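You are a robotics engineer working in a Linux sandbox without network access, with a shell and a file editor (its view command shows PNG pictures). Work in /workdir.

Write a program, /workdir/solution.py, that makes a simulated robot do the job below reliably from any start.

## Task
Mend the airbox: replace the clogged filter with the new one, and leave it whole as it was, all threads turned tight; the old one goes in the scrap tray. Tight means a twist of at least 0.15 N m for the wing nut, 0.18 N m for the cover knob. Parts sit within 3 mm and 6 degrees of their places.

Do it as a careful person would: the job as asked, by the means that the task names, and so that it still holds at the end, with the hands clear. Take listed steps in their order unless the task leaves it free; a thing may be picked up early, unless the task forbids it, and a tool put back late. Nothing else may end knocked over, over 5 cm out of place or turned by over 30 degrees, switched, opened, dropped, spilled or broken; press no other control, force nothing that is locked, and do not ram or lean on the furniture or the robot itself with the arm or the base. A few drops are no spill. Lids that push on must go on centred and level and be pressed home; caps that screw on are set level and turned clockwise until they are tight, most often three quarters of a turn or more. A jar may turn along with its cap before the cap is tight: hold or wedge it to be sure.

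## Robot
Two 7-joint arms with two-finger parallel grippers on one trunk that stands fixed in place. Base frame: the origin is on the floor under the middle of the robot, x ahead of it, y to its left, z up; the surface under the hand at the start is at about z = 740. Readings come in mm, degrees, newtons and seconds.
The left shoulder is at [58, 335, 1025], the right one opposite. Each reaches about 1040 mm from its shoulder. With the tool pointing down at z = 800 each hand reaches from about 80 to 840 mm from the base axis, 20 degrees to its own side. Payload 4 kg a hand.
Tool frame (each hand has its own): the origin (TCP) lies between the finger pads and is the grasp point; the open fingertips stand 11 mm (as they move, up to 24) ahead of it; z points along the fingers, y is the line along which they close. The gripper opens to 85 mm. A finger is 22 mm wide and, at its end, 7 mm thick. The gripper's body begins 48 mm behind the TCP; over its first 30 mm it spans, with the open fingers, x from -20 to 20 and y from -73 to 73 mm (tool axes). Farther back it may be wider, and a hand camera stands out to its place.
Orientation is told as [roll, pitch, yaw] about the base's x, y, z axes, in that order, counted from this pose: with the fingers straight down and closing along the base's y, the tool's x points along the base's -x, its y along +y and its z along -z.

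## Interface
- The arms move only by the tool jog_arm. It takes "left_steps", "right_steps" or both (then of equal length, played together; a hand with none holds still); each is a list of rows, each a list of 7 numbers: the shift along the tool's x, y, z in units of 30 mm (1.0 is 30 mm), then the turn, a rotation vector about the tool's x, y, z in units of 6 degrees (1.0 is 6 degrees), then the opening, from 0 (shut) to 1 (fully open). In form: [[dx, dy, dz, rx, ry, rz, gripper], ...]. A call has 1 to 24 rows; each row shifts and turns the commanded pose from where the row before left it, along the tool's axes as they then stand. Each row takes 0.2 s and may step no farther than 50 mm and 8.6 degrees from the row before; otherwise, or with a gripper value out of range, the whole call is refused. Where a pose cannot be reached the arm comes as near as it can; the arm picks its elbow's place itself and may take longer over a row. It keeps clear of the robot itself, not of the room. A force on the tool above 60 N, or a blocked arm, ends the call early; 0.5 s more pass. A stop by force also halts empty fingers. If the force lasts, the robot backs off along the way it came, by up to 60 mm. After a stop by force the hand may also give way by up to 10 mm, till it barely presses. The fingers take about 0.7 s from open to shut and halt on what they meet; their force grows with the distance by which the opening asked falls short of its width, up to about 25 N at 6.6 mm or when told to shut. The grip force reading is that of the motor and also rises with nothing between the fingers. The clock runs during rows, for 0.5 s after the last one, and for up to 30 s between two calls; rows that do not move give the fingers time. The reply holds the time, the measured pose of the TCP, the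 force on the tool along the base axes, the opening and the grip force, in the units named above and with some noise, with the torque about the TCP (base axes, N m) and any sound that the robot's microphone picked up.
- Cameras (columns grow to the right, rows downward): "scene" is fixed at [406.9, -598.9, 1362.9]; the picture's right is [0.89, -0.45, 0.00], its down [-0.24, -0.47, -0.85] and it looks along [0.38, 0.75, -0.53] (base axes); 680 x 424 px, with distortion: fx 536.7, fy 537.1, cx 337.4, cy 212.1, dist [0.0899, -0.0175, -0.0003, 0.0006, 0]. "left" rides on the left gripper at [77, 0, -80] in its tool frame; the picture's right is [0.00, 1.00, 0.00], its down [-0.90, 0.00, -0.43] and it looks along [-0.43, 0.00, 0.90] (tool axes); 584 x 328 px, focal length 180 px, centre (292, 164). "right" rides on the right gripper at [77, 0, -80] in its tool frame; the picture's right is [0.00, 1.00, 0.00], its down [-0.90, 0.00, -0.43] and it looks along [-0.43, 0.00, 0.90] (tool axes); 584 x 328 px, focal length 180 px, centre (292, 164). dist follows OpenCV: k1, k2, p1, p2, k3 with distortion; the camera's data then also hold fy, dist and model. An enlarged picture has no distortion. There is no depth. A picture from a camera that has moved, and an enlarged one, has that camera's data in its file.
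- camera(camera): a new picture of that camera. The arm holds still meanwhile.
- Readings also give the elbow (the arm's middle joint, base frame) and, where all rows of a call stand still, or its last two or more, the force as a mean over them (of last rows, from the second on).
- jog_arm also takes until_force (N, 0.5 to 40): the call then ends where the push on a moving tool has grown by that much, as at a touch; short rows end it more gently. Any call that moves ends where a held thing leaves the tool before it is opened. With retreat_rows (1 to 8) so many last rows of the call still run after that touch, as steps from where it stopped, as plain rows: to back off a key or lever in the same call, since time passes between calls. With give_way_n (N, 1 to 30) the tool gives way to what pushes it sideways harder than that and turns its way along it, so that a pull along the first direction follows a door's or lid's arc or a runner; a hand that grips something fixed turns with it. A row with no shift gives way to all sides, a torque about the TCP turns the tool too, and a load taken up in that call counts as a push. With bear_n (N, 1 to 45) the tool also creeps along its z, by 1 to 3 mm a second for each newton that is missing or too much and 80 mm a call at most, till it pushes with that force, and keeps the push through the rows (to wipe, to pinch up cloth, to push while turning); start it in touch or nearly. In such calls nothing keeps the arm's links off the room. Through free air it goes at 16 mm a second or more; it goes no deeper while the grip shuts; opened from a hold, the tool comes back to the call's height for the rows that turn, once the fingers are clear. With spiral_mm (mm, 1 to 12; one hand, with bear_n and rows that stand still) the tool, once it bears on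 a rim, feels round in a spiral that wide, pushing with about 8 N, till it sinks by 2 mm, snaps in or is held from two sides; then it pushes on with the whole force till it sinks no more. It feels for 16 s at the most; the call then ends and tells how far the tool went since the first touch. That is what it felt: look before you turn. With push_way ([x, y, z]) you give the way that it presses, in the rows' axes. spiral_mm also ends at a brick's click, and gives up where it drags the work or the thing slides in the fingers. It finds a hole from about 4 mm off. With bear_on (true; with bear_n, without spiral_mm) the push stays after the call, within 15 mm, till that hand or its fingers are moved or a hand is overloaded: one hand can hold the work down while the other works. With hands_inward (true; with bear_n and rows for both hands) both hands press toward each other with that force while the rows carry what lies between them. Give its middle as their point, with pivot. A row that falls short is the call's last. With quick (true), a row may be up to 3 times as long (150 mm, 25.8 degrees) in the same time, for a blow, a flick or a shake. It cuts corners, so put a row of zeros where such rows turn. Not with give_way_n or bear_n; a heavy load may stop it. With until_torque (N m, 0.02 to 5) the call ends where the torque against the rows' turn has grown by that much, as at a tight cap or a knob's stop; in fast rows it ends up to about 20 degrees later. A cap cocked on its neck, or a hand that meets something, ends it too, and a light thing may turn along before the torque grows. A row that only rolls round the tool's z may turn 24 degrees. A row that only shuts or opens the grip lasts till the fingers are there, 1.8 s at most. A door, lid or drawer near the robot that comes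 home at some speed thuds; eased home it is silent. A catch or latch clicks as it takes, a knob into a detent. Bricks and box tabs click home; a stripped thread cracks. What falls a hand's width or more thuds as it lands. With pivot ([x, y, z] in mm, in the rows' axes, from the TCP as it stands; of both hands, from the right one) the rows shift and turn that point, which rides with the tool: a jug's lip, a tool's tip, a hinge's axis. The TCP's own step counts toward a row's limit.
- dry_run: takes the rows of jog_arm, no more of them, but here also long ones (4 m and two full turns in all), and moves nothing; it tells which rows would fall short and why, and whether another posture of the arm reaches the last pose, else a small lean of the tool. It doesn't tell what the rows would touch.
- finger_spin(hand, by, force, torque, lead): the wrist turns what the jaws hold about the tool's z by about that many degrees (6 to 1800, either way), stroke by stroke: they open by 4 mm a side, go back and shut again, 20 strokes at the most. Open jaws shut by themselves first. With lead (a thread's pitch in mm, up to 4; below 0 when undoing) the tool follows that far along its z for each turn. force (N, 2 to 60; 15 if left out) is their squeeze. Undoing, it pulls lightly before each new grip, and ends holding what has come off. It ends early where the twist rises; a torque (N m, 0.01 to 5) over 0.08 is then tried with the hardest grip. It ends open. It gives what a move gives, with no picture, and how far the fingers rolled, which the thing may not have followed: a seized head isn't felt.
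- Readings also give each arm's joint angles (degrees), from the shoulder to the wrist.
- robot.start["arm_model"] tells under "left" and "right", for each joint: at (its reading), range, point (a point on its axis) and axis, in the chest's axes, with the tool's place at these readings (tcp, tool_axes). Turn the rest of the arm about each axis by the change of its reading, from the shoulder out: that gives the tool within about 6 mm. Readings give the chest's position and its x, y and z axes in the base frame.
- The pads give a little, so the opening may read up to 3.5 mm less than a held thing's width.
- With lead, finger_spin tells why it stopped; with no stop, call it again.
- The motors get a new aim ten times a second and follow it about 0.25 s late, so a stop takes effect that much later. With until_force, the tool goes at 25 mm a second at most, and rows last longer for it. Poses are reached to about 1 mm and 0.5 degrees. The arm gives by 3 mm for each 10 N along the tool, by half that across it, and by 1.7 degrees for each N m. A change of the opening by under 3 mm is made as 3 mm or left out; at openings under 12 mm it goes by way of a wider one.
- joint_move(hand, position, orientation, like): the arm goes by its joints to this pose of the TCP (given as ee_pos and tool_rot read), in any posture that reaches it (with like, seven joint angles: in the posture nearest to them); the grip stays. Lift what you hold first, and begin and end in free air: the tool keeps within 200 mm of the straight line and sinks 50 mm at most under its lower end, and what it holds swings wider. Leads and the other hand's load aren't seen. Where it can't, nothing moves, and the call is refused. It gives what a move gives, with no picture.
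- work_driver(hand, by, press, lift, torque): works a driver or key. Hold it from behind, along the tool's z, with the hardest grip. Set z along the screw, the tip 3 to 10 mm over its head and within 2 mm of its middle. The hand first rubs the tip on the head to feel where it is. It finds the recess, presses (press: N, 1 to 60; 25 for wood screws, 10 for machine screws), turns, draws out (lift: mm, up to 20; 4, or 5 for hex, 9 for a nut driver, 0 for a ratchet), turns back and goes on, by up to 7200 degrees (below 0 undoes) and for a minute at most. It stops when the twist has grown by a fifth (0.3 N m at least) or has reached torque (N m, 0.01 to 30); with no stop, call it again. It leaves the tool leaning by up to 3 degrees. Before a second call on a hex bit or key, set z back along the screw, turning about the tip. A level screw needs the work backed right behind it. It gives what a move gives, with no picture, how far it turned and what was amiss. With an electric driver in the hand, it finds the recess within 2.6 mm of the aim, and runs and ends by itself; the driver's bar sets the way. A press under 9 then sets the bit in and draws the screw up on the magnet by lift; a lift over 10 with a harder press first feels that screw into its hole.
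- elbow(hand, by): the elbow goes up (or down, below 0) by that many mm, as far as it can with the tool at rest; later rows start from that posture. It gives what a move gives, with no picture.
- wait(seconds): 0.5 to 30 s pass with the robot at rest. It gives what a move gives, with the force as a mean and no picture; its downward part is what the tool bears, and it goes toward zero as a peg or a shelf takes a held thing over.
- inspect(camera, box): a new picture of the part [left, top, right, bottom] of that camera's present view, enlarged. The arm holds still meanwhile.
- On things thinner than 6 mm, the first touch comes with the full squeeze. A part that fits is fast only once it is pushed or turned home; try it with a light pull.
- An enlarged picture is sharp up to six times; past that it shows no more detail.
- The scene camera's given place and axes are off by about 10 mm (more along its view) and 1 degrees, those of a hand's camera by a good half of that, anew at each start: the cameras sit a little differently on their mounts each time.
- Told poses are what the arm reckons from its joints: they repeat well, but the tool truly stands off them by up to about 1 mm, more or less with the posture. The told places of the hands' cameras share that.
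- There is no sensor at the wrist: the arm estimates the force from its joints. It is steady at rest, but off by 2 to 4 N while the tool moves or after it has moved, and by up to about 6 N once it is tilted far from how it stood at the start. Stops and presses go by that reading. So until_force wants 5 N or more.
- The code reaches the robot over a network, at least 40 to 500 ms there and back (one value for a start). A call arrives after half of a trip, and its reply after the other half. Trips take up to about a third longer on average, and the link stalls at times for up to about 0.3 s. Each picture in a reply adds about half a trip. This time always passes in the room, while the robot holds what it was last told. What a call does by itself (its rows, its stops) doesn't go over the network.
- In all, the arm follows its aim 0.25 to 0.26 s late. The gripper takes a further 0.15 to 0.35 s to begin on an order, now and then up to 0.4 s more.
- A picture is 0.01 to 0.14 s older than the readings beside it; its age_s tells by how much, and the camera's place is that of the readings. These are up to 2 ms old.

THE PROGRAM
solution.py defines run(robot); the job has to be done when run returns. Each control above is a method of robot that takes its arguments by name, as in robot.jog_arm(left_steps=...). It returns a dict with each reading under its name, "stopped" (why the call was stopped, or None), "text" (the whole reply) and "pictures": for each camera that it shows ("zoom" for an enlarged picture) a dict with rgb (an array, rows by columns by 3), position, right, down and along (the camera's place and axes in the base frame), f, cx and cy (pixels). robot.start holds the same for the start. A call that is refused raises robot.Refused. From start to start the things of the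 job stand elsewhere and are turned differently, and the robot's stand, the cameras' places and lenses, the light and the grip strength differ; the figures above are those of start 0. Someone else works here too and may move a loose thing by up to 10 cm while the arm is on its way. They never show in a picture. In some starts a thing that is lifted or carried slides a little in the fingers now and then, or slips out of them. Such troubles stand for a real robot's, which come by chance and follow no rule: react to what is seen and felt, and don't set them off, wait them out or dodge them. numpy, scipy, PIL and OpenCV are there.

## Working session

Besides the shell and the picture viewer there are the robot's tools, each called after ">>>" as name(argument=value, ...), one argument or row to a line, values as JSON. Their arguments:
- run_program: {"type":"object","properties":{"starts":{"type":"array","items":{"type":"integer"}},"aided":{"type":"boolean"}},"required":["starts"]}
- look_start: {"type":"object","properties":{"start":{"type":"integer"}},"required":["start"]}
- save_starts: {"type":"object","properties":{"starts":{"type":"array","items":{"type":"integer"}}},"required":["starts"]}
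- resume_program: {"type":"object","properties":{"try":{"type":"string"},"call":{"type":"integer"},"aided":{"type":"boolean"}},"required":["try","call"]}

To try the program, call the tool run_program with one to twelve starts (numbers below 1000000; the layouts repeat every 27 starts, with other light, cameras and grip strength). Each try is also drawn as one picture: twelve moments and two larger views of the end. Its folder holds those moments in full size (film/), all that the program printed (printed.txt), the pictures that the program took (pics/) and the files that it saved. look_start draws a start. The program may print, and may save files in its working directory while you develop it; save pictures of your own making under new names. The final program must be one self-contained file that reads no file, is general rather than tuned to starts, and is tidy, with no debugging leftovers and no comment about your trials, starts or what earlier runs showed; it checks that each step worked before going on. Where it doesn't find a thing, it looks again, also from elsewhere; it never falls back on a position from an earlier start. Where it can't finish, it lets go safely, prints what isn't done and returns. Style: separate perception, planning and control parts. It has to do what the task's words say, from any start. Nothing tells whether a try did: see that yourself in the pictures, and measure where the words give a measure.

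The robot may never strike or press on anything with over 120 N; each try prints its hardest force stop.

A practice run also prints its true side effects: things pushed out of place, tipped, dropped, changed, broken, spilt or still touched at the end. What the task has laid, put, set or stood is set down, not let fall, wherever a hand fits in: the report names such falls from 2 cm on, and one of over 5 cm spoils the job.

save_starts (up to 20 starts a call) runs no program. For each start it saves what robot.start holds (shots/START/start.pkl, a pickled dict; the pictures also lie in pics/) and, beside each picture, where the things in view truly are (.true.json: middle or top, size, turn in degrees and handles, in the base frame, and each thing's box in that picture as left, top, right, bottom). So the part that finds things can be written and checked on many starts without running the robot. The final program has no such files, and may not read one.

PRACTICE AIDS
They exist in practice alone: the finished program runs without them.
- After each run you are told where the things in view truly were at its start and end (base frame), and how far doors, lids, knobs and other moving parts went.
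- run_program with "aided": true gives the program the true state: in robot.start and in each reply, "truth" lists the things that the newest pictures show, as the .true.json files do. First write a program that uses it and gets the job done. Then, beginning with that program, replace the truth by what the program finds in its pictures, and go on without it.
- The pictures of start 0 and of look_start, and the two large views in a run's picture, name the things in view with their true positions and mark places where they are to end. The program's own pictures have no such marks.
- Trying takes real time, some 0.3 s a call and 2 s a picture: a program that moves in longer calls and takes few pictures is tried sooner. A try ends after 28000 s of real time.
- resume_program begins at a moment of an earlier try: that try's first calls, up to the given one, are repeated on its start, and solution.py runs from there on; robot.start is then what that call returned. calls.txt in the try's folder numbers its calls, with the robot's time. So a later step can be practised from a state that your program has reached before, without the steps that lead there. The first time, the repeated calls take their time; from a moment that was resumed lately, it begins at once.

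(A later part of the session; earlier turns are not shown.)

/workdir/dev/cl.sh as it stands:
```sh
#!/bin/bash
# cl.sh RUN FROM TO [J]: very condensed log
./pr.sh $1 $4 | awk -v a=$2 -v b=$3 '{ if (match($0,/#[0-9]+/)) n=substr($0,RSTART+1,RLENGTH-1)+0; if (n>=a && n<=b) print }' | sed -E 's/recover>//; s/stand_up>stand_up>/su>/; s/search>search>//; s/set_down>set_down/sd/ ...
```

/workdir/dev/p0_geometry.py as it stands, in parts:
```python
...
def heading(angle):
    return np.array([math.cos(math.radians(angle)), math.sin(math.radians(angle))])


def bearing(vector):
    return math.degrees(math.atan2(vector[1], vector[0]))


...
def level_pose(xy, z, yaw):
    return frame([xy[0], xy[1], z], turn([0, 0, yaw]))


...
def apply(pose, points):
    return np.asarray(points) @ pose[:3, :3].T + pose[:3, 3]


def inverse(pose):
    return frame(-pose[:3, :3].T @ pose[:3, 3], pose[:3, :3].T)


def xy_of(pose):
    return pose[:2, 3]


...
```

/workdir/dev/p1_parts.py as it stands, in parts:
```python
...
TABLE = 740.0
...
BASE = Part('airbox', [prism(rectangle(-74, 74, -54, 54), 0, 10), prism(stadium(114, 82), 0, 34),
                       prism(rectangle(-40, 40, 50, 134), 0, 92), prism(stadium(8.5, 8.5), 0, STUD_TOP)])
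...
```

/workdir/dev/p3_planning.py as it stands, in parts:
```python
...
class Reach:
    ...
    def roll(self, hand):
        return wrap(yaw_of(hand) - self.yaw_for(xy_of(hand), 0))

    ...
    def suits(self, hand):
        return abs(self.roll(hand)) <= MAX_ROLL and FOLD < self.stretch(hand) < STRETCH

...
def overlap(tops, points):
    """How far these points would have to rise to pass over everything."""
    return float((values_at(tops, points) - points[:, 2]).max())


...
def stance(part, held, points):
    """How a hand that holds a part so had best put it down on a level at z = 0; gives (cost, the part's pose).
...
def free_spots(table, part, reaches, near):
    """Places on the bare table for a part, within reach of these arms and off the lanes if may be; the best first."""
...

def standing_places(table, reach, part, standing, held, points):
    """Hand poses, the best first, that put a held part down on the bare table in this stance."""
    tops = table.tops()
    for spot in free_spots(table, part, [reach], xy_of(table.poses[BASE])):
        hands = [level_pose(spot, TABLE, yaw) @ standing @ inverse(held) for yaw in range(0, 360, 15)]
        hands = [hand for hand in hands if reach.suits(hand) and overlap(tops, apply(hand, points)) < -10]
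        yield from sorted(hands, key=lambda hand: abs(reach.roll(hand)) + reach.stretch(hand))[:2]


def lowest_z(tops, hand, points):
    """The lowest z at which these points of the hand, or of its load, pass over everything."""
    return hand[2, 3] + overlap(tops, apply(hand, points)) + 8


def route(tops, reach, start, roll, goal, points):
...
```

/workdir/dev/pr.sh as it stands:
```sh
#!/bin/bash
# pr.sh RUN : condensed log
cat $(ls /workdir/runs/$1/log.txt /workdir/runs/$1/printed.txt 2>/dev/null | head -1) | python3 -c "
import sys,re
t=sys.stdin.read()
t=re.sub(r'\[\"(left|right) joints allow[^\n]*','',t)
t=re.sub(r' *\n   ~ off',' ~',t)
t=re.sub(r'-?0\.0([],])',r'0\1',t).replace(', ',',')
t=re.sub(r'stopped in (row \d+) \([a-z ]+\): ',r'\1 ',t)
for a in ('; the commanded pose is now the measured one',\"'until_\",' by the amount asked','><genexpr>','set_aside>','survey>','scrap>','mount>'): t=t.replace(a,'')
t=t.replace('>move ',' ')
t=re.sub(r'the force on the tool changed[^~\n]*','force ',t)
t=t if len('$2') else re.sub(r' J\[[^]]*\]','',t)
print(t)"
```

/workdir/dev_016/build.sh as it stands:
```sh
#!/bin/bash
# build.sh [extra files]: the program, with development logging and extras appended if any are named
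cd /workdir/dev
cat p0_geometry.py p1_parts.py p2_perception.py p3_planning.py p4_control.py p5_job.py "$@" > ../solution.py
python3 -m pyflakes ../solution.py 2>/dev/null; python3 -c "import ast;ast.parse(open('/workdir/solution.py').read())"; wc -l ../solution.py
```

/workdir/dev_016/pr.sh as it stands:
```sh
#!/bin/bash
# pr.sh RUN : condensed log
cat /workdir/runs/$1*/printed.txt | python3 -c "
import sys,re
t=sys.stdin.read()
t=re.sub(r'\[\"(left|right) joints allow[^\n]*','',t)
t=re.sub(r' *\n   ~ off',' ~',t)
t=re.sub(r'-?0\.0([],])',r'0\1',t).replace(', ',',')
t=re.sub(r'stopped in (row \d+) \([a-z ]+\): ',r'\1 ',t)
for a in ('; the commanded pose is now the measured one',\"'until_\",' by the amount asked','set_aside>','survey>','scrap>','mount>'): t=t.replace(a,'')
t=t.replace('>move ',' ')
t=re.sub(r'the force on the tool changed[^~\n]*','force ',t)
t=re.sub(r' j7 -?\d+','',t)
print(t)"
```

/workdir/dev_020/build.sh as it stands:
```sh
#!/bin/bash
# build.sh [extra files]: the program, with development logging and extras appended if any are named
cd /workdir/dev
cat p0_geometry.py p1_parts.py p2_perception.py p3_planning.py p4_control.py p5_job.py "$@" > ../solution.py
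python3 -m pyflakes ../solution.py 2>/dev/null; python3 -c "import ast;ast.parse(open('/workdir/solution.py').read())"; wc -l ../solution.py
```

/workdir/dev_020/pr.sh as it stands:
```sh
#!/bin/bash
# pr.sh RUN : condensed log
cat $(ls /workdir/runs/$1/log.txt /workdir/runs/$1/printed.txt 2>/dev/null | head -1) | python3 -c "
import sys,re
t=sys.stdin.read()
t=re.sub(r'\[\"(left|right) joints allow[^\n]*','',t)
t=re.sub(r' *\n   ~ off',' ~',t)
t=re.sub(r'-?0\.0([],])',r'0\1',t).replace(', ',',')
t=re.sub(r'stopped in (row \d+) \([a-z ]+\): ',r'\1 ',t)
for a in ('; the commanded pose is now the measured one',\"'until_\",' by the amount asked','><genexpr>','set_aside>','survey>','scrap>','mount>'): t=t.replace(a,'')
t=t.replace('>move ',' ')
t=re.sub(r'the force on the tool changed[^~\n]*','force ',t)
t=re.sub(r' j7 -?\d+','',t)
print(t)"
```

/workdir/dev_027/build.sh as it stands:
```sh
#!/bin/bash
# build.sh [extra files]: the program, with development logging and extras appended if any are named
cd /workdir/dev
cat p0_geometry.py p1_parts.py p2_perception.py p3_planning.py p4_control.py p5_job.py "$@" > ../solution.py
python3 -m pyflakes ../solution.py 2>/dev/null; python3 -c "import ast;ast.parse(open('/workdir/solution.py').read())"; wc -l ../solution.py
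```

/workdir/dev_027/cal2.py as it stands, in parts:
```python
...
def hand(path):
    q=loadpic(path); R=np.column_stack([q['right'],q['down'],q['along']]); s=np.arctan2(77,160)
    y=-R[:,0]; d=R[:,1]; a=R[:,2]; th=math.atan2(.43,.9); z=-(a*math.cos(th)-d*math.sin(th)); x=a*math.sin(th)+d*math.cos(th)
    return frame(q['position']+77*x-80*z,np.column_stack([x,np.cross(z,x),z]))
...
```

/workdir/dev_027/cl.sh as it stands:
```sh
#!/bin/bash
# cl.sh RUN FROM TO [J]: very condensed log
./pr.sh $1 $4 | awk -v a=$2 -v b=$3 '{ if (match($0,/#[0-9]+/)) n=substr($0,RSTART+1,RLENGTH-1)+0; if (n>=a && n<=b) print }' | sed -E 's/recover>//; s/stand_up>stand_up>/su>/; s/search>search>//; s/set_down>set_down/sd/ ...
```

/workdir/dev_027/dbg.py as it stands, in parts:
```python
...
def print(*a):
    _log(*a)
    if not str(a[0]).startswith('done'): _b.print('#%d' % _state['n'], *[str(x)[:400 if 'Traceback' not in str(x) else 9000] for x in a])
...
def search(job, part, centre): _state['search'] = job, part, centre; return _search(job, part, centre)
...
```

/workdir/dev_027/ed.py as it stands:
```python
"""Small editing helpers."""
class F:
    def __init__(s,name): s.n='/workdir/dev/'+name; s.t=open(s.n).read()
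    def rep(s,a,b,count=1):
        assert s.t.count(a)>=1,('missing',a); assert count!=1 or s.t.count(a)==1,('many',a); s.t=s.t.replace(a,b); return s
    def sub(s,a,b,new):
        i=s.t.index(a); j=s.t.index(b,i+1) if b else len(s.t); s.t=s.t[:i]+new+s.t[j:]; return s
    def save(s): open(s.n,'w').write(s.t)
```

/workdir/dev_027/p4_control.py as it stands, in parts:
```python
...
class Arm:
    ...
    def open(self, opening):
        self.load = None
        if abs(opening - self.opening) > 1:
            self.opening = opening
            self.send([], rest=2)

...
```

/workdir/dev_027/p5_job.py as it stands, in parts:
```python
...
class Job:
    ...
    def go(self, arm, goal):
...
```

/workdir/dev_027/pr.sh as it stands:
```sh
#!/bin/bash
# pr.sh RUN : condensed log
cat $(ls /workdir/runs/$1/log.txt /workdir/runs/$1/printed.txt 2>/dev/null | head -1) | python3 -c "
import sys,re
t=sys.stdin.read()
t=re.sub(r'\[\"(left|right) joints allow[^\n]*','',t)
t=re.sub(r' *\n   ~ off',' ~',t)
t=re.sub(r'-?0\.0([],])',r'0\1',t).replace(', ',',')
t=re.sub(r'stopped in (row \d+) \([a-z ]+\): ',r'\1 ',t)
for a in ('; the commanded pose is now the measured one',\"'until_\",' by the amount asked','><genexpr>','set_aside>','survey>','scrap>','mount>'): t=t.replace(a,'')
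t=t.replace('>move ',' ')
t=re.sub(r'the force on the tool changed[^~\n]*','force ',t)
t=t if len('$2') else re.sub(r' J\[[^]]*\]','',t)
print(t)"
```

```bash
cd /workdir/dev; W=200 ./cl.sh 026_start3 559 800 | grep  "su>close_in>shut\|set_down>lower\|set_down>open\|su>find_on_table>look\|CAL" | sed -E 's/_loop>//; s/su>//; s/\{force.: 7\}//' | head -36; echo; W=200 ./cl.sh 026_start3 283 345 | grep  "su>close_in>shut\|set_down>lower\|set_down>open\|su>find_on_table>look\|CAL" | sed -E 's/_loop>//; s/su>//; s/\{force.: 7\}//'
```

```text
#565 l close_in>shut_on g0  -> [536.7,-67.9,766.8] [0.1,-14.3,141.8] F[-0.2,1.6,-1.2] w38.1 
#570 l set_down>lower>shift g0  -> [516.9,-46.4,776.9] [0,56.6,134.6] F[1.2,1.9,1.2] w38.1 h 19.3
#571 l set_down>lower>shift g0  -> [516.8,-47.0,766.2] [0,56.6,134.6] F[-0.2,3.6,2.4] w38.1 STOP row 13 force h 8.6
#572 l set_down>lower>shift g0  -> [517.1,-47.8,765.3] [0,57.2,134.5] F[0.6,2.5,2.4] w38.1 STOP row 7 force h 7.7
#573 l set_down>open g50  -> [516.4,-46.7,765.3] [-0.2,56.7,134.3] F[0.3,2.4,1.5] w49.9 
   LOC #578 find_on_table>look wing nut NONE shares [0.18,0.17,0.17] col 1.0 pose [531.05,-61.04,745.71,0,0,-9.31] TRUE [535.0,-66.0] 735.0 -132.0 129
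   CAL [-0.11,0.56,0.31,-0.01,-0.01,0] {'wing nut': ([530.97,-61.57,753.62,129.11,0.16,46.33],[536.0,-66.4,747.9],129)} 0.41 TRUE [([535.0,-66.0,747.0],-132.0,129)]
#602 l close_in>shut_on g0  -> [542.2,-71.1,766.5] [0.3,-14.3,135.9] F[0.6,1.2,-0.7] w38.1 
#607 l set_down>lower>shift g0  -> [515.9,-47.7,776.4] [0.1,56.4,134.6] F[-1.9,4.2,1.0] w38.1 h 18.7
#608 l set_down>lower>shift g0  -> [516.7,-48.1,765.3] [0,57.0,134.5] F[-1.3,2.1,1.5] w38.1 STOP row 15 force h 7.7
#609 l set_down>lower>shift g0  -> [516.6,-47.2,764.5] [-0.3,56.9,134.2] F[-2.1,2.4,1.7] w38.1 STOP row 6 force h 6.9
#610 l set_down>open g50  -> [516.6,-47.2,764.4] [0.6,56.8,135.0] F[-1.3,2.8,1.7] w49.9 
   LOC #615 find_on_table>look wing nut NONE shares [0.2,0.2,0.18] col 1.0 pose [526.32,-64.59,731.82,0,0,-7.35] TRUE [533.0,-64.0] 735.0 -132.0 130
   CAL [-0.08,0.5,0.41,-0.02,-0.01,0] {'wing nut': ([529.06,-60.41,753.63,129.26,0.12,46.89],[534.1,-65.2,747.9],129)} 0.47 TRUE [([533.0,-64.0,747.0],-132.0,130)]
#639 l close_in>shut_on g0  -> [540.1,-69.3,766.0] [0.3,-14.4,136.4] F[0.3,0.6,-1.8] w38.1 
#644 l set_down>lower>shift g0  -> [516.1,-47.7,776.8] [0.5,56.4,135.2] F[-0.8,2.2,1.3] w38.1 h 19.1
#645 l set_down>lower>shift g0  -> [516.0,-48.1,764.7] [0.2,56.8,134.8] F[-1.1,1.4,0.4] w38.1 STOP row 17 force h 7.1
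#646 l set_down>lower>shift g0  -> [516.6,-48.3,763.3] [-0.2,56.9,134.5] F[-0.3,2.7,0] w38.1 STOP row 6 force h 5.7
#647 l set_down>lower>shift g0  -> [516.7,-47.4,762.1] [0.4,56.9,135.0] F[-0.5,2.2,0.2] w38.1 STOP row 6 force h 4.5
#648 l set_down>lower>shift g0  -> [516.2,-47.9,762.0] [-0.1,57.0,134.5] F[-0.9,2.5,0.1] w38.1 STOP row 6 force h 4.4
#649 l set_down>open g50  -> [516.2,-47.8,761.9] [0.8,56.8,135.2] F[-0.7,2.2,-0.5] w49.9 
   LOC #654 find_on_table>look wing nut NONE shares [0.26,0.26,0.24] col 1.0 pose [529.4,-61.57,718.1,0,0,60.51] TRUE [525.0,-61.0] 734.0 -134.0 90
   CAL [-0.1,0.25,0.47,-0.01,-0.01,0] {'wing nut': ([519.2,-55.73,748.15,89.72,-19.02,44.53],[525.5,-62.2,748.2],90)} 0.35 TRUE [([525.0,-61.0,748.0],-134.0,90)]
   CAL [-0.1,0.19,0.54,-0.02,-0.01,0] {'wing nut': ([523.77,-54.62,753.02,129.14,0.49,42.97],[528.5,-59.8,747.3],129)} 0.6 TRUE [([528.0,-59.0,747.0],-136.0,130)]
#697 l close_in>shut_on g0  -> [529.4,-59.1,765.9] [0.9,-14.3,132.5] F[-1.3,0.2,-1.6] w38.1 
#702 l set_down>lower>shift g0  -> [513.0,-45.1,775.1] [0.3,56.4,134.8] F[-0.5,2.8,1.6] w38.1 h 23.5
#703 l set_down>lower>shift g0  -> [513.5,-45.0,762.1] [0,56.6,134.7] F[0.6,3.7,3.8] w38.1 STOP row 16 force h 10.5
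#704 l set_down>lower>shift g0  -> [513.4,-45.4,762.0] [0,57.0,134.6] F[0.3,4.0,4.3] w38.1 STOP row 5 force h 10.5
#705 l set_down>open g50  -> [513.3,-45.3,761.9] [0,57.0,134.6] F[0.4,4.0,3.9] w49.9 
   LOC #710 find_on_table>look wing nut NONE shares [0.23,0.22,0.21] col 1.0 pose [535.28,-55.08,749.88,0,0,6.51] TRUE [534.0,-61.0] 734.0 -128.0 90
   CAL [-0.08,0.28,0.37,-0.01,-0.01,0] {'wing nut': ([528.09,-55.53,748.21,90.06,18.95,50.78],[535.1,-61.2,748.2],90)} 0.37 TRUE [([534.0,-61.0,748.0],-128.0,90)]
   CAL [-0.01,0.47,0.41,-0.01,0,0] {'wing nut': ([528.69,-59.2,753.67,129.22,0.4,49.55],[534.0,-63.8,748.0],129)} 0.33 TRUE [([533.0,-63.0,747.0],-129.0,130)]
#754 l close_in>shut_on g0  -> [540.2,-68.3,765.7] [0.6,-14.1,139.2] F[-1.2,1.9,-0.7] w38.1 
#759 l set_down>lower>shift g0  -> [514.7,-47.7,775.4] [0.4,56.6,135.0] F[-0.3,3.1,-0.5] w38.1 h 17.7
#760 l set_down>lower>shift g0  -> [514.5,-48.1,764.7] [0.4,57.1,134.9] F[-1.8,2.9,-0.3] w38.1 STOP row 16 force h 7.1
#761 l set_down>lower>shift g0  -> [515.5,-48.1,762.7] [0.1,57.1,134.6] F[-0.3,1.5,-0.2] w38.1 STOP row 8 force h 5.1

   CAL [-0.08,0.27,0.51,-0.01,-0.01,0] {'wing nut': ([525.59,-59.36,740.23,-0.13,-0.01,70.58],[525.6,-59.4,749.2],0)} 0.34 TRUE [([525.0,-59.0,749.0],-108.0,0)]
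   CAL [-0.11,0.27,0.48,-0.01,-0.01,0] {'wing nut': ([518.56,-26.67,753.02,129.44,-0.08,59.79],[524.6,-30.2,747.3],129)} 0.33 TRUE [([524.0,-29.0,747.0],-119.0,130)]
#325 l close_in>shut_on g0  -> [527.8,-31.8,766.5] [-0.1,-22.4,149.7] F[0,1.8,-1.0] w38.1 
#331 l set_down>lower>shift g0  -> [512.2,-43.4,773.9] [0.1,56.1,135.0] F[-0.9,3.5,1.2] w38.1 h 20.8
#332 l set_down>lower>shift g0  -> [512.6,-43.6,761.7] [0,56.5,134.9] F[-0.8,2.0,2.6] w38.1 STOP row 17 force h 8.7
#333 l set_down>lower>shift g0  -> [512.7,-43.8,761.8] [-0.2,56.3,134.7] F[-0.7,1.7,2.3] w38.1 STOP row 5 force h 8.8
#334 l set_down>open g50  -> [512.7,-43.8,761.7] [-0.2,56.3,134.7] F[-0.3,2.0,1.8] w49.9 
   LOC #339 find_on_table>look wing nut ok shares [0.8,0.8,0.79] col 1.0 pose [514.76,-47.54,742.16,0,0,43.71] TRUE [513.0,-47.0] 740.0 -135.0 0
```

```bash
cd /workdir/dev; cat > /tmp/e.py <<'EOF'
from ed import F
f=F('p3_planning.py')
f.sub("def standing_places","def lowest_z",'''def standing_places(table, reach, part, standing, held, points):
    """Hand poses, the best first, that put a held part down on the bare table in this stance.

    The hand leans across the arm's way, so that it can lean as far the other way if the part has to be taken again.
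    """
    tops, shoulder = table.tops(), reach.shoulder[:2]
    for spot in free_spots(table, part, [reach], shoulder + 520 * heading(bearing(xy_of(table.poses[BASE]) - shoulder))):
        outward = heading(bearing(spot - shoulder))
        hands = [level_pose(spot, TABLE, yaw) @ standing @ inverse(held) for yaw in range(0, 360, 15)]
        hands = [hand for hand in hands if reach.suits(hand) and overlap(tops, apply(hand, points)) < -10]
        yield from sorted(hands, key=lambda hand: abs(hand[:2, 2] @ outward) + abs(reach.roll(hand)) / 400)[:3]


''')
f.save()
EOF
PYTHONPATH=. python3 /tmp/e.py; sed -i 's/^_PLAN = .*/_PLAN = {(650, 0): (NUT, 4), (575, 425): (COVER, 3), (600, -100): (NUT, 4), (600, -50): (NUT, 4), (600, 0): (NUT, 4), (600, 100): (COVER, 3)}/' exp_loop.py; ./build.sh dbg.py exp_loop.py; nproc; uptime
```

```text
2012 ../solution.py
2
 11:21:25 up  6:23,  0 users,  load average: 0.23, 0.14, 0.11
```

>>> run_program(
  starts=[3,9,12,2,4],
  aided=true,
)

```text
start 3: the program ran to its end; ended at 1165 s after 529 calls; force stops 0; side effects: none; picture: runs/028_start3/film.png
truly, at the start (base frame, mm): new filter middle [779.0, -283.0, 765.0], turned -173.0 degrees; airbox cover middle [650.0, 0.0, 819.0], turned -90.0 degrees; cover knob middle [650.0, 0.0, 878.0], turned -90.0 degrees; scrap tray top [676.0, 203.0, 744.0], turned -108.0 degrees; scrap tray middle [676.0, 203.0, 755.0], turned -108.0 degrees
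truly, at the end (base frame, mm): new filter middle [779.0, -283.0, 765.0], turned -173.0 degrees; sealing plate middle [650.0, 0.0, 825.0], turned -89.0 degrees; airbox cover middle [524.0, 245.0, 789.0], turned -11.0 degrees; wing nut middle [485.0, -169.0, 749.0], turned -110.0 degrees; cover knob middle [525.0, 80.0, 750.0], turned 91.0 degrees; clogged filter middle [650.0, 0.0, 795.0], turned -89.0 degrees; scrap tray top [676.0, 203.0, 744.0], turned -108.0 degrees; scrap tray middle [676.0, 203.0, 755.0], turned -108.0 degrees
#245 wing nut from #187 tipped 129(130 e1) -> true tilt 0
#341 wing nut from #245 tipped 130(130 e1) is not as it 130(130 e1) -> true tilt 0
#495 wing nut from #341 tipped 130(130 e1) is not as it press 130(130 e1) was in the wa 130(130 e1) -> true tilt 0
#529 wing nut from #495 tipped -> true tilt 0
#529 real seconds 1321

start 9: the program ran to its end; ended at 1018 s after 436 calls; force stops 0; side effects: none; picture: runs/028_start9/film.png
truly, at the start (base frame, mm): new filter middle [614.0, -378.0, 765.0], turned 7.0 degrees; airbox cover middle [600.0, -100.0, 819.0], turned -90.0 degrees; cover knob middle [600.0, -100.0, 878.0], turned -90.0 degrees; scrap tray top [651.0, 144.0, 744.0], turned -74.0 degrees; scrap tray middle [651.0, 144.0, 755.0], turned -74.0 degrees
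truly, at the end (base frame, mm): new filter middle [614.0, -378.0, 765.0], turned 7.0 degrees; sealing plate middle [600.0, -100.0, 825.0], turned -90.0 degrees; airbox cover middle [481.0, 81.0, 789.0], turned -136.0 degrees; wing nut middle [709.0, -273.0, 749.0], turned 123.0 degrees; cover knob middle [525.0, -265.0, 750.0], turned 129.0 degrees; clogged filter middle [600.0, -100.0, 795.0], turned -90.0 degrees; scrap tray top [651.0, 144.0, 744.0], turned -74.0 degrees; leaflet middle [903.0, -32.0, 873.0], turned -96.0 degrees; scrap tray middle [651.0, 144.0, 755.0], turned -74.0 degrees
#228 wing nut from #182 tipped -> true tilt 0
#283 wing nut from #228 tipped 129(130 e1) -> true tilt 0
#338 wing nut from #283 tipped 129(130 e1) -> true tilt 0
#436 wing nut from #338 tipped press 90(90 e1) was missed by -> true tilt 0
#436 real seconds 1243

start 12: the program ran to its end; ended at 1187 s after 492 calls; force stops 0; side effects: none; picture: runs/028_start12/film.png
truly, at the start (base frame, mm): new filter middle [579.0, -227.0, 765.0], turned 12.0 degrees; airbox cover middle [600.0, -50.0, 819.0], turned -90.0 degrees; cover knob middle [600.0, -50.0, 878.0], turned -90.0 degrees; scrap tray top [683.0, 160.0, 744.0], turned -98.0 degrees; scrap tray middle [683.0, 160.0, 755.0], turned -98.0 degrees
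truly, at the end (base frame, mm): new filter middle [579.0, -227.0, 765.0], turned 12.0 degrees; sealing plate middle [600.0, -50.0, 825.0], turned -90.0 degrees; airbox cover middle [706.0, -339.0, 789.0], turned 179.0 degrees; wing nut middle [464.0, -150.0, 749.0], turned -165.0 degrees; cover knob middle [690.0, -190.0, 750.0], turned 133.0 degrees; clogged filter middle [600.0, -50.0, 795.0], turned -90.0 degrees; scrap tray top [683.0, 160.0, 744.0], turned -98.0 degrees; scrap tray middle [683.0, 160.0, 755.0], turned -98.0 degrees; leaflet middle [902.0, -53.0, 873.0], turned -86.0 degrees
#216 wing nut from #184 tipped -> true tilt 0
#290 wing nut from #216 tipped press 91(90 e1) was missed by -> true tilt 0
#392 wing nut from #290 tipped press 90(90 e1) was missed by 130(129 e1) -> true tilt 0
#492 wing nut from #392 tipped press 90(90 e0) was missed by 130(130 e1) -> true tilt 0
#492 real seconds 1350

start 2: the program ran to its end; ended at 1406 s after 616 calls; force stops 0; side effects: none; picture: runs/028_start2/film.png
truly, at the start (base frame, mm): new filter middle [496.0, -143.0, 765.0], turned -13.0 degrees; airbox cover middle [600.0, 0.0, 819.0], turned -90.0 degrees; cover knob middle [600.0, 0.0, 878.0], turned -90.0 degrees; scrap tray top [623.0, 206.0, 744.0], turned -119.0 degrees; scrap tray middle [623.0, 206.0, 755.0], turned -119.0 degrees
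truly, at the end (base frame, mm): new filter middle [496.0, -143.0, 765.0], turned -13.0 degrees; sealing plate middle [600.0, 0.0, 825.0], turned -90.0 degrees; airbox cover middle [466.0, 275.0, 789.0], turned -9.0 degrees; wing nut middle [550.0, 386.0, 749.0], turned 42.0 degrees; cover knob middle [481.0, 110.0, 750.0], turned 92.0 degrees; clogged filter middle [600.0, 0.0, 795.0], turned -90.0 degrees; scrap tray top [623.0, 206.0, 744.0], turned -119.0 degrees; scrap tray middle [623.0, 206.0, 755.0], turned -119.0 degrees; fuel tap box middle [985.0, 430.0, 770.0], turned -99.0 degrees; leaflet middle [930.0, 129.0, 873.0], turned -89.0 degrees
#339 wing nut from #187 tipped press 90(90 e1) left the fing press 90(90 e1) was missed by -> true tilt 0
#459 wing nut from #339 tipped 130(130 e0) is not as it press 91(90 e2) was missed by -> true tilt 0
#535 wing nut from #459 tipped press 130(130 e1) -> true tilt 0
#616 wing nut from #535 tipped press 129(130 e1) -> true tilt 0
#616 real seconds 1662

start 4: the program ran to its end; ended at 470 s after 271 calls; force stops 0; side effects: none; picture: runs/028_start4/film.png
truly, at the start (base frame, mm): new filter middle [648.0, -74.0, 765.0], turned -37.0 degrees; airbox cover middle [600.0, 100.0, 819.0], turned -90.0 degrees; cover knob middle [600.0, 100.0, 878.0], turned -90.0 degrees; scrap tray top [646.0, 369.0, 744.0], turned -110.0 degrees
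truly, at the end (base frame, mm): new filter middle [648.0, -74.0, 765.0], turned -37.0 degrees; sealing plate middle [600.0, 100.0, 825.0], turned -90.0 degrees; airbox cover middle [465.0, 427.0, 789.0], turned 2.0 degrees; wing nut middle [600.0, 100.0, 839.0], turned -90.0 degrees; cover knob middle [541.0, 245.0, 750.0], turned 169.0 degrees; clogged filter middle [600.0, 100.0, 795.0], turned -90.0 degrees; scrap tray top [646.0, 369.0, 744.0], turned -110.0 degrees; scrap tray middle [646.0, 369.0, 755.0], turned -110.0 degrees
#159 cover from #107 tipped 90(90 e1) -> true tilt 0
#240 cover from #159 left the fing tipped 90(90 e1) -> true tilt 0
#271 cover from #240 tipped -> true tilt 0
#271 real seconds 512
```

```bash
cd /workdir/dev; ./build.sh dbg.py
```

```text
1971 ../solution.py
```

>>> run_program(
  starts=[1,28,37,42,54,57,60,63,66,29,31,34],
  aided=true,
)

```text
start 1: the program ran to its end; ended at 1347 s after 575 calls; force stops 0; side effects: none; picture: runs/029_start1/film.png
truly, at the start (base frame, mm): new filter middle [616.0, -230.0, 765.0], turned -17.0 degrees; airbox cover middle [650.0, 0.0, 819.0], turned -90.0 degrees; cover knob middle [650.0, 0.0, 878.0], turned -90.0 degrees; scrap tray top [635.0, 250.0, 744.0], turned -54.0 degrees; scrap tray middle [635.0, 250.0, 755.0], turned -54.0 degrees
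truly, at the end (base frame, mm): new filter middle [651.0, -1.0, 795.0], turned -90.0 degrees; airbox cover middle [650.0, 0.0, 819.0], turned -90.0 degrees; cover knob middle [650.0, 0.0, 878.0], turned -101.0 degrees; scrap tray middle [635.0, 250.0, 755.0], turned -54.0 degrees
#107 the cover left the fingers; looking for it again
#125 the cover does not come to rest where it should; choosing another place
#128 the cover does not come to rest where it should; choosing another place
#220 the wing nut does not come to rest where it should; choosing another place
#223 the wing nut does not come to rest where it should; choosing another place
#226 the wing nut does not come to rest where it should; choosing another place
#229 the wing nut does not come to rest where it should; choosing another place
#232 the wing nut does not come to rest where it should; choosing another place
#234 the wing nut left the fingers; looking for it again
#575 real seconds 1577

start 28: the program ran to its end; ended at 1328 s after 625 calls; force stops 0; side effects: none; picture: runs/029_start28/film.png
truly, at the start (base frame, mm): new filter middle [616.0, -230.0, 765.0], turned -17.0 degrees; airbox cover middle [650.0, 0.0, 819.0], turned -90.0 degrees; cover knob middle [650.0, 0.0, 878.0], turned -90.0 degrees; scrap tray top [635.0, 250.0, 744.0], turned -54.0 degrees
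truly, at the end (base frame, mm): new filter middle [651.0, 0.0, 795.0], turned -90.0 degrees; airbox cover middle [650.0, 1.0, 819.0], turned -90.0 degrees; cover knob middle [650.0, 0.0, 878.0], turned -111.0 degrees; clogged filter middle [635.0, 252.0, 769.0], turned -55.0 degrees; scrap tray top [635.0, 250.0, 744.0], turned -54.0 degrees; scrap tray middle [635.0, 250.0, 755.0], turned -54.0 degrees
#219 the clogged filter left the fingers; looking for it again
#286 the new filter left the fingers; looking for it again
#333 the new filter left the fingers; looking for it again
#625 real seconds 1551

start 37: the program ran to its end; ended at 1046 s after 472 calls; force stops 0; side effects: none; picture: runs/029_start37/film.png
truly, at the start (base frame, mm): new filter middle [493.0, -169.0, 765.0], turned 26.0 degrees; airbox cover middle [600.0, -50.0, 819.0], turned -90.0 degrees; cover knob middle [600.0, -50.0, 878.0], turned -90.0 degrees; scrap tray top [468.0, 167.0, 744.0], turned -117.0 degrees; scrap tray middle [468.0, 167.0, 755.0], turned -117.0 degrees
truly, at the end (base frame, mm): new filter middle [600.0, -49.0, 795.0], turned 89.0 degrees; airbox cover middle [600.0, -50.0, 819.0], turned -90.0 degrees; cover knob middle [600.0, -50.0, 878.0], turned -100.0 degrees; clogged filter middle [468.0, 168.0, 769.0], turned -118.0 degrees; scrap tray top [468.0, 167.0, 744.0], turned -117.0 degrees; scrap tray middle [468.0, 167.0, 755.0], turned -117.0 degrees
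#472 real seconds 1287

start 42: the program ran to its end; ended at 1454 s after 723 calls; force stops 0; side effects: none; picture: runs/029_start42/film.png
truly, at the start (base frame, mm): new filter middle [725.0, -233.0, 765.0], turned -72.0 degrees; airbox cover middle [650.0, 0.0, 819.0], turned -90.0 degrees; cover knob middle [650.0, 0.0, 878.0], turned -90.0 degrees; scrap tray top [761.0, 182.0, 744.0], turned -88.0 degrees
truly, at the end (base frame, mm): new filter middle [650.0, 0.0, 795.0], turned -90.0 degrees; airbox cover middle [650.0, -1.0, 819.0], turned -90.0 degrees; cover knob middle [650.0, 0.0, 878.0], turned -100.0 degrees; clogged filter middle [762.0, 185.0, 769.0], turned -89.0 degrees
#205 the sealing plate left the fingers; looking for it again
#261 the new filter left the fingers; looking for it again
#406 the sealing plate left the fingers; looking for it again
#438 the sealing plate left the fingers; looking for it again
#723 real seconds 1666

start 54: the program ran to its end; ended at 1052 s after 510 calls; force stops 0; side effects: none; picture: runs/029_start54/film.png
truly, at the start (base frame, mm): new filter middle [681.0, -111.0, 765.0], turned -61.0 degrees; airbox cover middle [600.0, 50.0, 819.0], turned -90.0 degrees; cover knob middle [600.0, 50.0, 878.0], turned -90.0 degrees; scrap tray top [710.0, 248.0, 744.0], turned -75.0 degrees
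truly, at the end (base frame, mm): new filter middle [600.0, 49.0, 795.0], turned -90.0 degrees; airbox cover middle [600.0, 50.0, 819.0], turned -90.0 degrees; cover knob middle [600.0, 50.0, 878.0], turned -113.0 degrees; clogged filter middle [710.0, 251.0, 769.0], turned -75.0 degrees; scrap tray top [710.0, 248.0, 744.0], turned -75.0 degrees
#510 real seconds 1276

start 57: the program ran to its end; ended at 1168 s after 523 calls; force stops 0; side effects: none; picture: runs/029_start57/film.png
truly, at the start (base frame, mm): new filter middle [779.0, -283.0, 765.0], turned -173.0 degrees; airbox cover middle [650.0, 0.0, 819.0], turned -90.0 degrees; cover knob middle [650.0, 0.0, 878.0], turned -90.0 degrees; scrap tray top [676.0, 203.0, 744.0], turned -108.0 degrees; scrap tray middle [676.0, 203.0, 755.0], turned -108.0 degrees
truly, at the end (base frame, mm): new filter middle [650.0, -1.0, 795.0], turned 90.0 degrees; airbox cover middle [650.0, 0.0, 819.0], turned -90.0 degrees; cover knob middle [650.0, 0.0, 878.0], turned 141.0 degrees; clogged filter middle [677.0, 203.0, 769.0], turned 71.0 degrees
#523 real seconds 1376

start 60: the program ran to its end; ended at 558 s after 248 calls; force stops 0; side effects: none; picture: runs/029_start60/film.png
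truly, at the start (base frame, mm): new filter middle [802.0, 268.0, 765.0], turned 24.0 degrees; airbox cover middle [566.0, 424.0, 819.0], turned -45.0 degrees; cover knob middle [566.0, 424.0, 878.0], turned -45.0 degrees; scrap tray top [478.0, 659.0, 744.0], turned -55.0 degrees; scrap tray middle [478.0, 659.0, 755.0], turned -55.0 degrees; leaflet middle [719.0, 716.0, 873.0], turned -42.0 degrees
truly, at the end (base frame, mm): new filter middle [802.0, 268.0, 765.0], turned 24.0 degrees; sealing plate middle [511.0, 290.0, 745.0], turned -33.0 degrees; airbox cover middle [631.0, 215.0, 789.0], turned -12.0 degrees; wing nut middle [436.0, 350.0, 749.0], turned -20.0 degrees; cover knob middle [405.0, 500.0, 750.0], turned -155.0 degrees; clogged filter middle [484.0, 664.0, 769.0], turned 125.0 degrees; scrap tray top [478.0, 659.0, 744.0], turned -55.0 degrees; scrap tray middle [478.0, 659.0, 755.0], turned -55.0 degrees; leaflet middle [719.0, 716.0, 873.0], turned -42.0 degrees; fuel tap box middle [534.0, 1000.0, 770.0], turned -54.0 degrees
#246 stopping: there is no room on the table for the new filter
#248 not done: fit the new filter; fit the sealing plate; fit the wing nut; fit the cover; fit the cover knob
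#248 real seconds 680

start 63: the program ran to its end; ended at 1244 s after 549 calls; force stops 0; side effects: none; picture: runs/029_start63/film.png
truly, at the start (base frame, mm): new filter middle [614.0, -378.0, 765.0], turned 7.0 degrees; airbox cover middle [600.0, -100.0, 819.0], turned -90.0 degrees; cover knob middle [600.0, -100.0, 878.0], turned -90.0 degrees; scrap tray top [651.0, 144.0, 744.0], turned -74.0 degrees
truly, at the end (base frame, mm): new filter middle [600.0, -100.0, 795.0], turned 90.0 degrees; airbox cover middle [600.0, -99.0, 819.0], turned -90.0 degrees; cover knob middle [600.0, -100.0, 878.0], turned -112.0 degrees; scrap tray top [651.0, 144.0, 744.0], turned -74.0 degrees
#4 joint move
#263 the new filter is not as it was; looking for it again
#549 real seconds 1519

start 66: the program ran to its end; ended at 1094 s after 544 calls; force stops 0; side effects: none; picture: runs/029_start66/film.png
truly, at the start (base frame, mm): new filter middle [579.0, -227.0, 765.0], turned 12.0 degrees; airbox cover middle [600.0, -50.0, 819.0], turned -90.0 degrees; cover knob middle [600.0, -50.0, 878.0], turned -90.0 degrees; scrap tray top [683.0, 160.0, 744.0], turned -98.0 degrees
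truly, at the end (base frame, mm): new filter middle [600.0, -49.0, 795.0], turned 90.0 degrees; airbox cover middle [600.0, -49.0, 819.0], turned -90.0 degrees; cover knob middle [600.0, -50.0, 878.0], turned -101.0 degrees; clogged filter middle [686.0, 163.0, 769.0], turned 82.0 degrees; scrap tray top [683.0, 160.0, 744.0], turned -98.0 degrees
#254 the new filter left the fingers; looking for it again
#544 real seconds 1384

start 29: the program ran to its end; ended at 1131 s after 489 calls; force stops 0; side effects: none; picture: runs/029_start29/film.png
truly, at the start (base frame, mm): new filter middle [496.0, -143.0, 765.0], turned -13.0 degrees; airbox cover middle [600.0, 0.0, 819.0], turned -90.0 degrees; cover knob middle [600.0, 0.0, 878.0], turned -90.0 degrees; scrap tray top [623.0, 206.0, 744.0], turned -119.0 degrees; scrap tray middle [623.0, 206.0, 755.0], turned -119.0 degrees
truly, at the end (base frame, mm): new filter middle [601.0, -1.0, 795.0], turned -90.0 degrees; airbox cover middle [601.0, 0.0, 819.0], turned -90.0 degrees; cover knob middle [600.0, 0.0, 878.0], turned -113.0 degrees; scrap tray middle [623.0, 206.0, 755.0], turned -119.0 degrees
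#489 real seconds 1358

start 31: the program ran to its end; ended at 1072 s after 505 calls; force stops 0; side effects: none; picture: runs/029_start31/film.png
truly, at the start (base frame, mm): new filter middle [648.0, -74.0, 765.0], turned -37.0 degrees; airbox cover middle [600.0, 100.0, 819.0], turned -90.0 degrees; cover knob middle [600.0, 100.0, 878.0], turned -90.0 degrees; scrap tray top [646.0, 369.0, 744.0], turned -110.0 degrees
truly, at the end (base frame, mm): new filter middle [600.0, 101.0, 795.0], turned -90.0 degrees; airbox cover middle [601.0, 100.0, 819.0], turned -90.0 degrees; cover knob middle [600.0, 100.0, 878.0], turned -109.0 degrees; clogged filter middle [645.0, 365.0, 769.0], turned 70.0 degrees; scrap tray top [646.0, 369.0, 744.0], turned -110.0 degrees; scrap tray middle [646.0, 369.0, 755.0], turned -110.0 degrees
#505 real seconds 1309

start 34: the program ran to its end; ended at 1167 s after 499 calls; force stops 0; side effects: none; picture: runs/029_start34/film.png
truly, at the start (base frame, mm): new filter middle [504.0, -309.0, 765.0], turned -148.0 degrees; airbox cover middle [650.0, -50.0, 819.0], turned -90.0 degrees; cover knob middle [650.0, -50.0, 878.0], turned -90.0 degrees; scrap tray top [729.0, 200.0, 744.0], turned -126.0 degrees
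truly, at the end (base frame, mm): new filter middle [650.0, -50.0, 795.0], turned -90.0 degrees; airbox cover middle [650.0, -49.0, 819.0], turned -90.0 degrees; cover knob middle [650.0, -50.0, 878.0], turned -109.0 degrees; scrap tray top [729.0, 200.0, 744.0], turned -126.0 degrees
#499 real seconds 1382
```

```bash
cd /workdir/dev; W=190 ./cl.sh 029_start1 104 131 | grep -v "confirm>ho\| ho \|DRY\|LOC.*confirm"; echo;  W=190 ./cl.sh 029_start1 215 236 | grep -v "confirm>ho\| ho \|DRY\|LOC.*confirm"
```

```text
#104 l take_off>grasp g56  -> [649.2,-0.2,896.3] [-0.3,-0.1,90] F[1.0,0.8,0.6] w56.1 
#105 l take_off>grasp>close_in g56 {force': 12} -> [649.4,0,877.4] [-0.2,-0.1,90] F[0.2,0.9,0.3] w55.6 
#106 l take_off>grasp>close_in>shut_on g0  -> [649.6,0.1,877.7] [-0.3,-0.1,89.7] F[-0.2,0.7,0.4] w38.0 
#107 l take_off>lift_off_stud>shift g0 {force': 15} -> [649.8,-0.1,947.5] [0.1,-0.2,89.7] F[0.5,0.5,0.4] w18.9 STOP row 15 the held thing left the tool h 99.9
the cover left the fingers; looking for it again
#108 l back_off>open g50  -> [649.8,0.1,947.3] [0.1,-0.2,89.7] F[0.4,0.3,-0.1] w50.4 
#109 l seen_on_stud>ho g50  -> [649.1,1.3,912.6] [1.8,-0.9,89.7] F[0,0.8,-1.0] w50.4 
   LOC #110 seen_on_stud>look cover NONE shares [0.48,0.45,0.36] col 0.79 pose [648.6,-0.04,778.22,0,0,-86.42] TRUE [650,1.0] 770.0 -90.0 0
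   LOC #111 seen_on_stud>look cover ok shares [0.91,0.9,0.9] col 0.84 pose [650.53,0.99,770.04,0,0,-89.77] TRUE [650,1.0] 770.0 -90.0 0
#112 l take_off>open g56  -> [649.2,1.2,912.9] [1.7,-0.9,89.7] F[0,0.9,0.2] w56.5 
#113 l take_off>find_on_stud>seen_on_stud>ho g56  -> [649.2,1.1,912.9] [1.7,-0.9,89.7] F[0,0.8,0.2] w56.5 
   LOC #114 take_off>find_on_stud>seen_on_stud>look cover ok shares [0.96,0.96,0.96] col 0.85 pose [650.51,0.96,770,0,0,-89.73] TRUE [650,1.0] 770.0 -90.0 0
#115 l take_off>grasp>travel>go g56  -> [649.3,1.2,913.0] [1.7,-0.9,90.2] F[0.4,0.3,0] w56.5 
#116 l take_off>grasp g56  -> [648.0,1.9,895.9] [1.7,-0.9,90.2] F[0.3,0.7,0.1] w56.5 
#117 l take_off>grasp>close_in g56 {force': 12} -> [647.9,2.1,877.7] [1.7,-0.9,90.2] F[0.7,-0.2,0.3] w56.5 
#118 l take_off>grasp>close_in>settle g56  -> [649.4,2.1,878.1] [1.7,-0.9,90.2] F[0.2,0.5,0.2] w56.5 
#119 l take_off>grasp>close_in>settle g56  -> [649.6,0.8,877.8] [1.7,-0.9,90.2] F[0.3,0.6,1.1] w56.5 
#120 l take_off>grasp>close_in>shut_on g0  -> [649.7,0.9,878.0] [1.6,-0.8,90.2] F[1.0,1.4,0.7] w38.0 
#121 l take_off>lift_off_stud>shift g0 {force': 15} -> [652.4,-1.5,995.7] [-0.9,0.2,90.3] F[1.3,0.9,-0.3] w38.0 h 147.8
   LOC #122 take_off>check_hold cover ok shares [0.68,0.67,0.67] col 0.84 pose [654.74,-2.41,887.31,0.87,-0.51,-89.91] inhand [-0.47,0.02,-108.27,0.01,-0.25,179.98] TRUE [655.0,-2.0] 885.0 -
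#123 l put_aside>put_down>set_down>travel>go>follow g0  -> [485.8,338.9,882.1] [-0.4,-2.1,155.1] F[0.7,0.1,-1.7] w38.0  
#124 l put_aside>put_down>set_down>travel>go>follow g0  -> [524.7,426.1,898.2] [-1.5,-1.7,-169.3] F[1.5,0.2,-1.5] w38.0 h 50.0
#125 l put_aside>put_down>set_down>lower>shift g0 {force': 7} -> [523.5,426.2,872.3] [-1.5,-1.7,-169.4] F[0.7,1.8,-0.5] w38.0 h 24.1
the cover does not come to rest where it should; choosing another place
#126 l put_aside>put_down>set_down>shift g0  -> [523.9,425.9,902.4] [-1.6,-1.7,-169.4] F[-0.1,0.8,-1.3] w38.0 h 54.2
#127 l put_aside>put_down>set_down>travel>go>follow g0  -> [688.9,485.7,894.8] [-1.6,-1.4,-166.9] F[0.7,0.6,-0.8] w38.0 h 46.6
#128 l put_aside>put_down>set_down>lower>shift g0 {force': 7} -> [688.6,485.5,868.9] [-1.6,-1.4,-167.0] F[0.6,0,-1.3] w38.0 h 20.7
the cover does not come to rest where it should; choosing another place
#129 l put_aside>put_down>set_down>shift g0  -> [689.1,485.7,899.0] [-1.6,-1.3,-167.0] F[0.2,0,-1.5] w38.0 h 50.8
#130 l put_aside>put_down>set_down>travel>go>follow g0  -> [507.7,50.8,882.1] [0,-1.9,147.7] F[-0.1,0.1,-1.8] w38.0  
#131 l put_aside>put_down>set_down>travel>go>follow g0  -> [492.1,-144.1,888.8] [0.2,-2.1,131.9] F[0.3,0.9,-1.9] w38.0 h 40.6

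#215 l take_off>unscrew g0  -> [650,-0.9,865.6] [-1.7,0.3,-119.7] F[1.8,-1.7,1.1] w15.5 h 99.7
#216 l take_off>unscrew>lifts_off g0  -> [649.8,0.3,869.2] [-1.9,0.4,-119.8] F[0.1,-0.3,-0.9] w15.5 h 103.3
#217 l take_off>lift_off_stud>shift g0 {force': 15} -> [651.2,-0.3,914.7] [-1.9,0.4,-119.8] F[0.7,1.3,0.2] w15.5 h 148.8
   LOC #218 take_off>check_hold wing nut ok shares [0.71,0.71,0.56] col 1.0 pose [651.51,0.86,888.94,1.91,0.04,37.55] inhand [-0.95,0.37,-26.08,0.06,-0.29,157.52] TRUE [651.0,0] 887.0 38.0 3
#219 l put_aside>put_down>set_down>travel>go>follow g0  -> [477.9,231.9,815.0] [-0.7,-1.9,165.8] F[-0.1,0.9,-0.6] w15.5 h 49.0
#220 l put_aside>put_down>set_down>lower>shift g0 {force': 7} -> [477.3,232.8,787.7] [-0.8,-2.0,165.9] F[-0.4,0.3,-0.7] w15.5 h 21.7
the wing nut does not come to rest where it should; choosing another place
#221 l put_aside>put_down>set_down>shift g0  -> [477.6,232.2,818.9] [-0.8,-2.0,165.9] F[1.0,0.3,-0.7] w15.5 h 52.9
#222 l put_aside>put_down>set_down>travel>go>follow g0  -> [538.2,561.5,818.9] [-1.7,-1.5,-155.5] F[1.0,0.4,-0.5] w15.5 h 52.9
#223 l put_aside>put_down>set_down>lower>shift g0 {force': 7} -> [538.3,562.1,792.9] [-1.7,-1.4,-155.0] F[0.5,0.6,-0.4] w15.5 h 26.9
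the wing nut does not come to rest where it should; choosing another place
#224 l put_aside>put_down>set_down>shift g0  -> [539.2,560.9,823.5] [-1.7,-1.4,-155.1] F[1.3,0.1,0.5] w15.5 h 57.5
#225 l put_aside>put_down>set_down>travel>go>follow g0  -> [615.0,577.5,818.2] [1.0,-1.7,113.2] F[0.4,-0.2,-0.4] w15.5 h 52.2
#226 l put_aside>put_down>set_down>lower>shift g0 {force': 7} -> [614.2,576.9,791.7] [1.0,-1.8,113.2] F[0.6,-0.3,1.0] w15.5 h 25.7
the wing nut does not come to rest where it should; choosing another place
#227 l put_aside>put_down>set_down>shift g0  -> [614.4,577.1,821.8] [1.1,-1.8,113.2] F[0.4,0.4,0] w15.5 h 55.8
#228 l put_aside>put_down>set_down>travel>go>follow g0  -> [464.7,578.2,822.1] [0.8,-2.0,120.5] F[0.4,-0.9,-0.7] w15.5 h 56.1
#229 l put_aside>put_down>set_down>lower>shift g0 {force': 7} -> [464.4,578.8,795.7] [0.8,-2.0,120.4] F[0.6,0.8,-1.1] w15.5 h 29.7
the wing nut does not come to rest where it should; choosing another place
#230 l put_aside>put_down>set_down>shift g0  -> [464.7,577.8,826.6] [0.8,-2.0,120.3] F[0.5,0,-0.9] w15.5 h 60.6
#231 l put_aside>put_down>set_down>travel>go>follow g0  -> [507.2,321.6,816.4] [-1.1,-2.2,177.4] F[0.4,0.8,-0.1] w15.5 h 50.4
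#232 l put_aside>put_down>set_down>lower>shift g0 {force': 7} -> [507.1,322.7,790.3] [-1.0,-2.2,177.9] F[0.7,0.5,0.2] w15.5 h 24.3
the wing nut does not come to rest where it should; choosing another place
#233 l put_aside>put_down>set_down>shift g0  -> [507.5,322.5,820.7] [-1.0,-2.2,177.9] F[0.3,1.1,0.9] w15.5 h 54.7
#234 l put_aside>put_down>set_down>travel>go>follow g0  -> [698.6,382.6,806.9] [-1.6,-2.1,-175.9] F[0.8,0.4,-0.3] w0.0 STOP row 13 the held thing left the tool h 40.9
the wing nut left the fingers; looking for it again
#235 l back_off>open g29  -> [698.7,382.5,807.0] [-1.5,-1.9,-176.0] F[1.0,0.4,-0.4] w28.8 
#236 l back_off>withdraw g29  -> [699.3,381.8,847.2] [-1.5,-1.9,-176.0] F[-0.1,0.4,0.7] w28.8 
```

```bash
cd /workdir/dev; cat > t13.py <<'EOF'
import re,glob,sys,numpy as np
for f in sorted(glob.glob(f'/workdir/runs/{sys.argv[1]}*/log.txt')):
    L=open(f,errors='ignore').read().split('\n'); P=[];R=[]
    for a,b in zip(L,L[1:]):
        if b.startswith('   ~ off') and re.search(r'>go(>follow)? ',a):
            m=re.findall(r'\[([^\]]*)\]',b); P.append(np.linalg.norm(eval(m[0]))); R.append(np.linalg.norm(eval(m[1])))
    print(f.split('/')[-2],len(P),'pos',np.percentile(P,[50,90,100]).round(1),'rot',np.percentile(R,[50,90,100]).round(1))
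EOF
python3 t13.py 029
```

```text
029_start1 19 pos [ 1.5 14.4 18.3] rot [0.5 2.1 2.3]
029_start28 16 pos [0.9 1.6 2.7] rot [0.3 0.4 0.5]
029_start29 10 pos [0.9 1.4 2.2] rot [0.2 0.4 0.5]
029_start31 11 pos [1.1 1.4 1.7] rot [0.2 0.4 0.4]
029_start34 11 pos [1.  1.5 1.5] rot [0.3 0.4 0.5]
029_start37 10 pos [0.7 1.1 1.2] rot [0.3 0.4 0.6]
029_start42 14 pos [0.8 1.4 2.3] rot [0.2 0.5 0.6]
029_start54 11 pos [0.7 1.9 2.4] rot [0.3 0.5 0.7]
029_start57 11 pos [0.8 1.6 1.6] rot [0.3 0.4 0.5]
029_start60 5 pos [0.7 0.9 1.1] rot [0.1 0.2 0.2]
029_start63 11 pos [1.1 1.8 1.9] rot [0.4 0.6 0.7]
029_start66 13 pos [0.8 1.3 1.5] rot [0.3 0.4 0.6]
```

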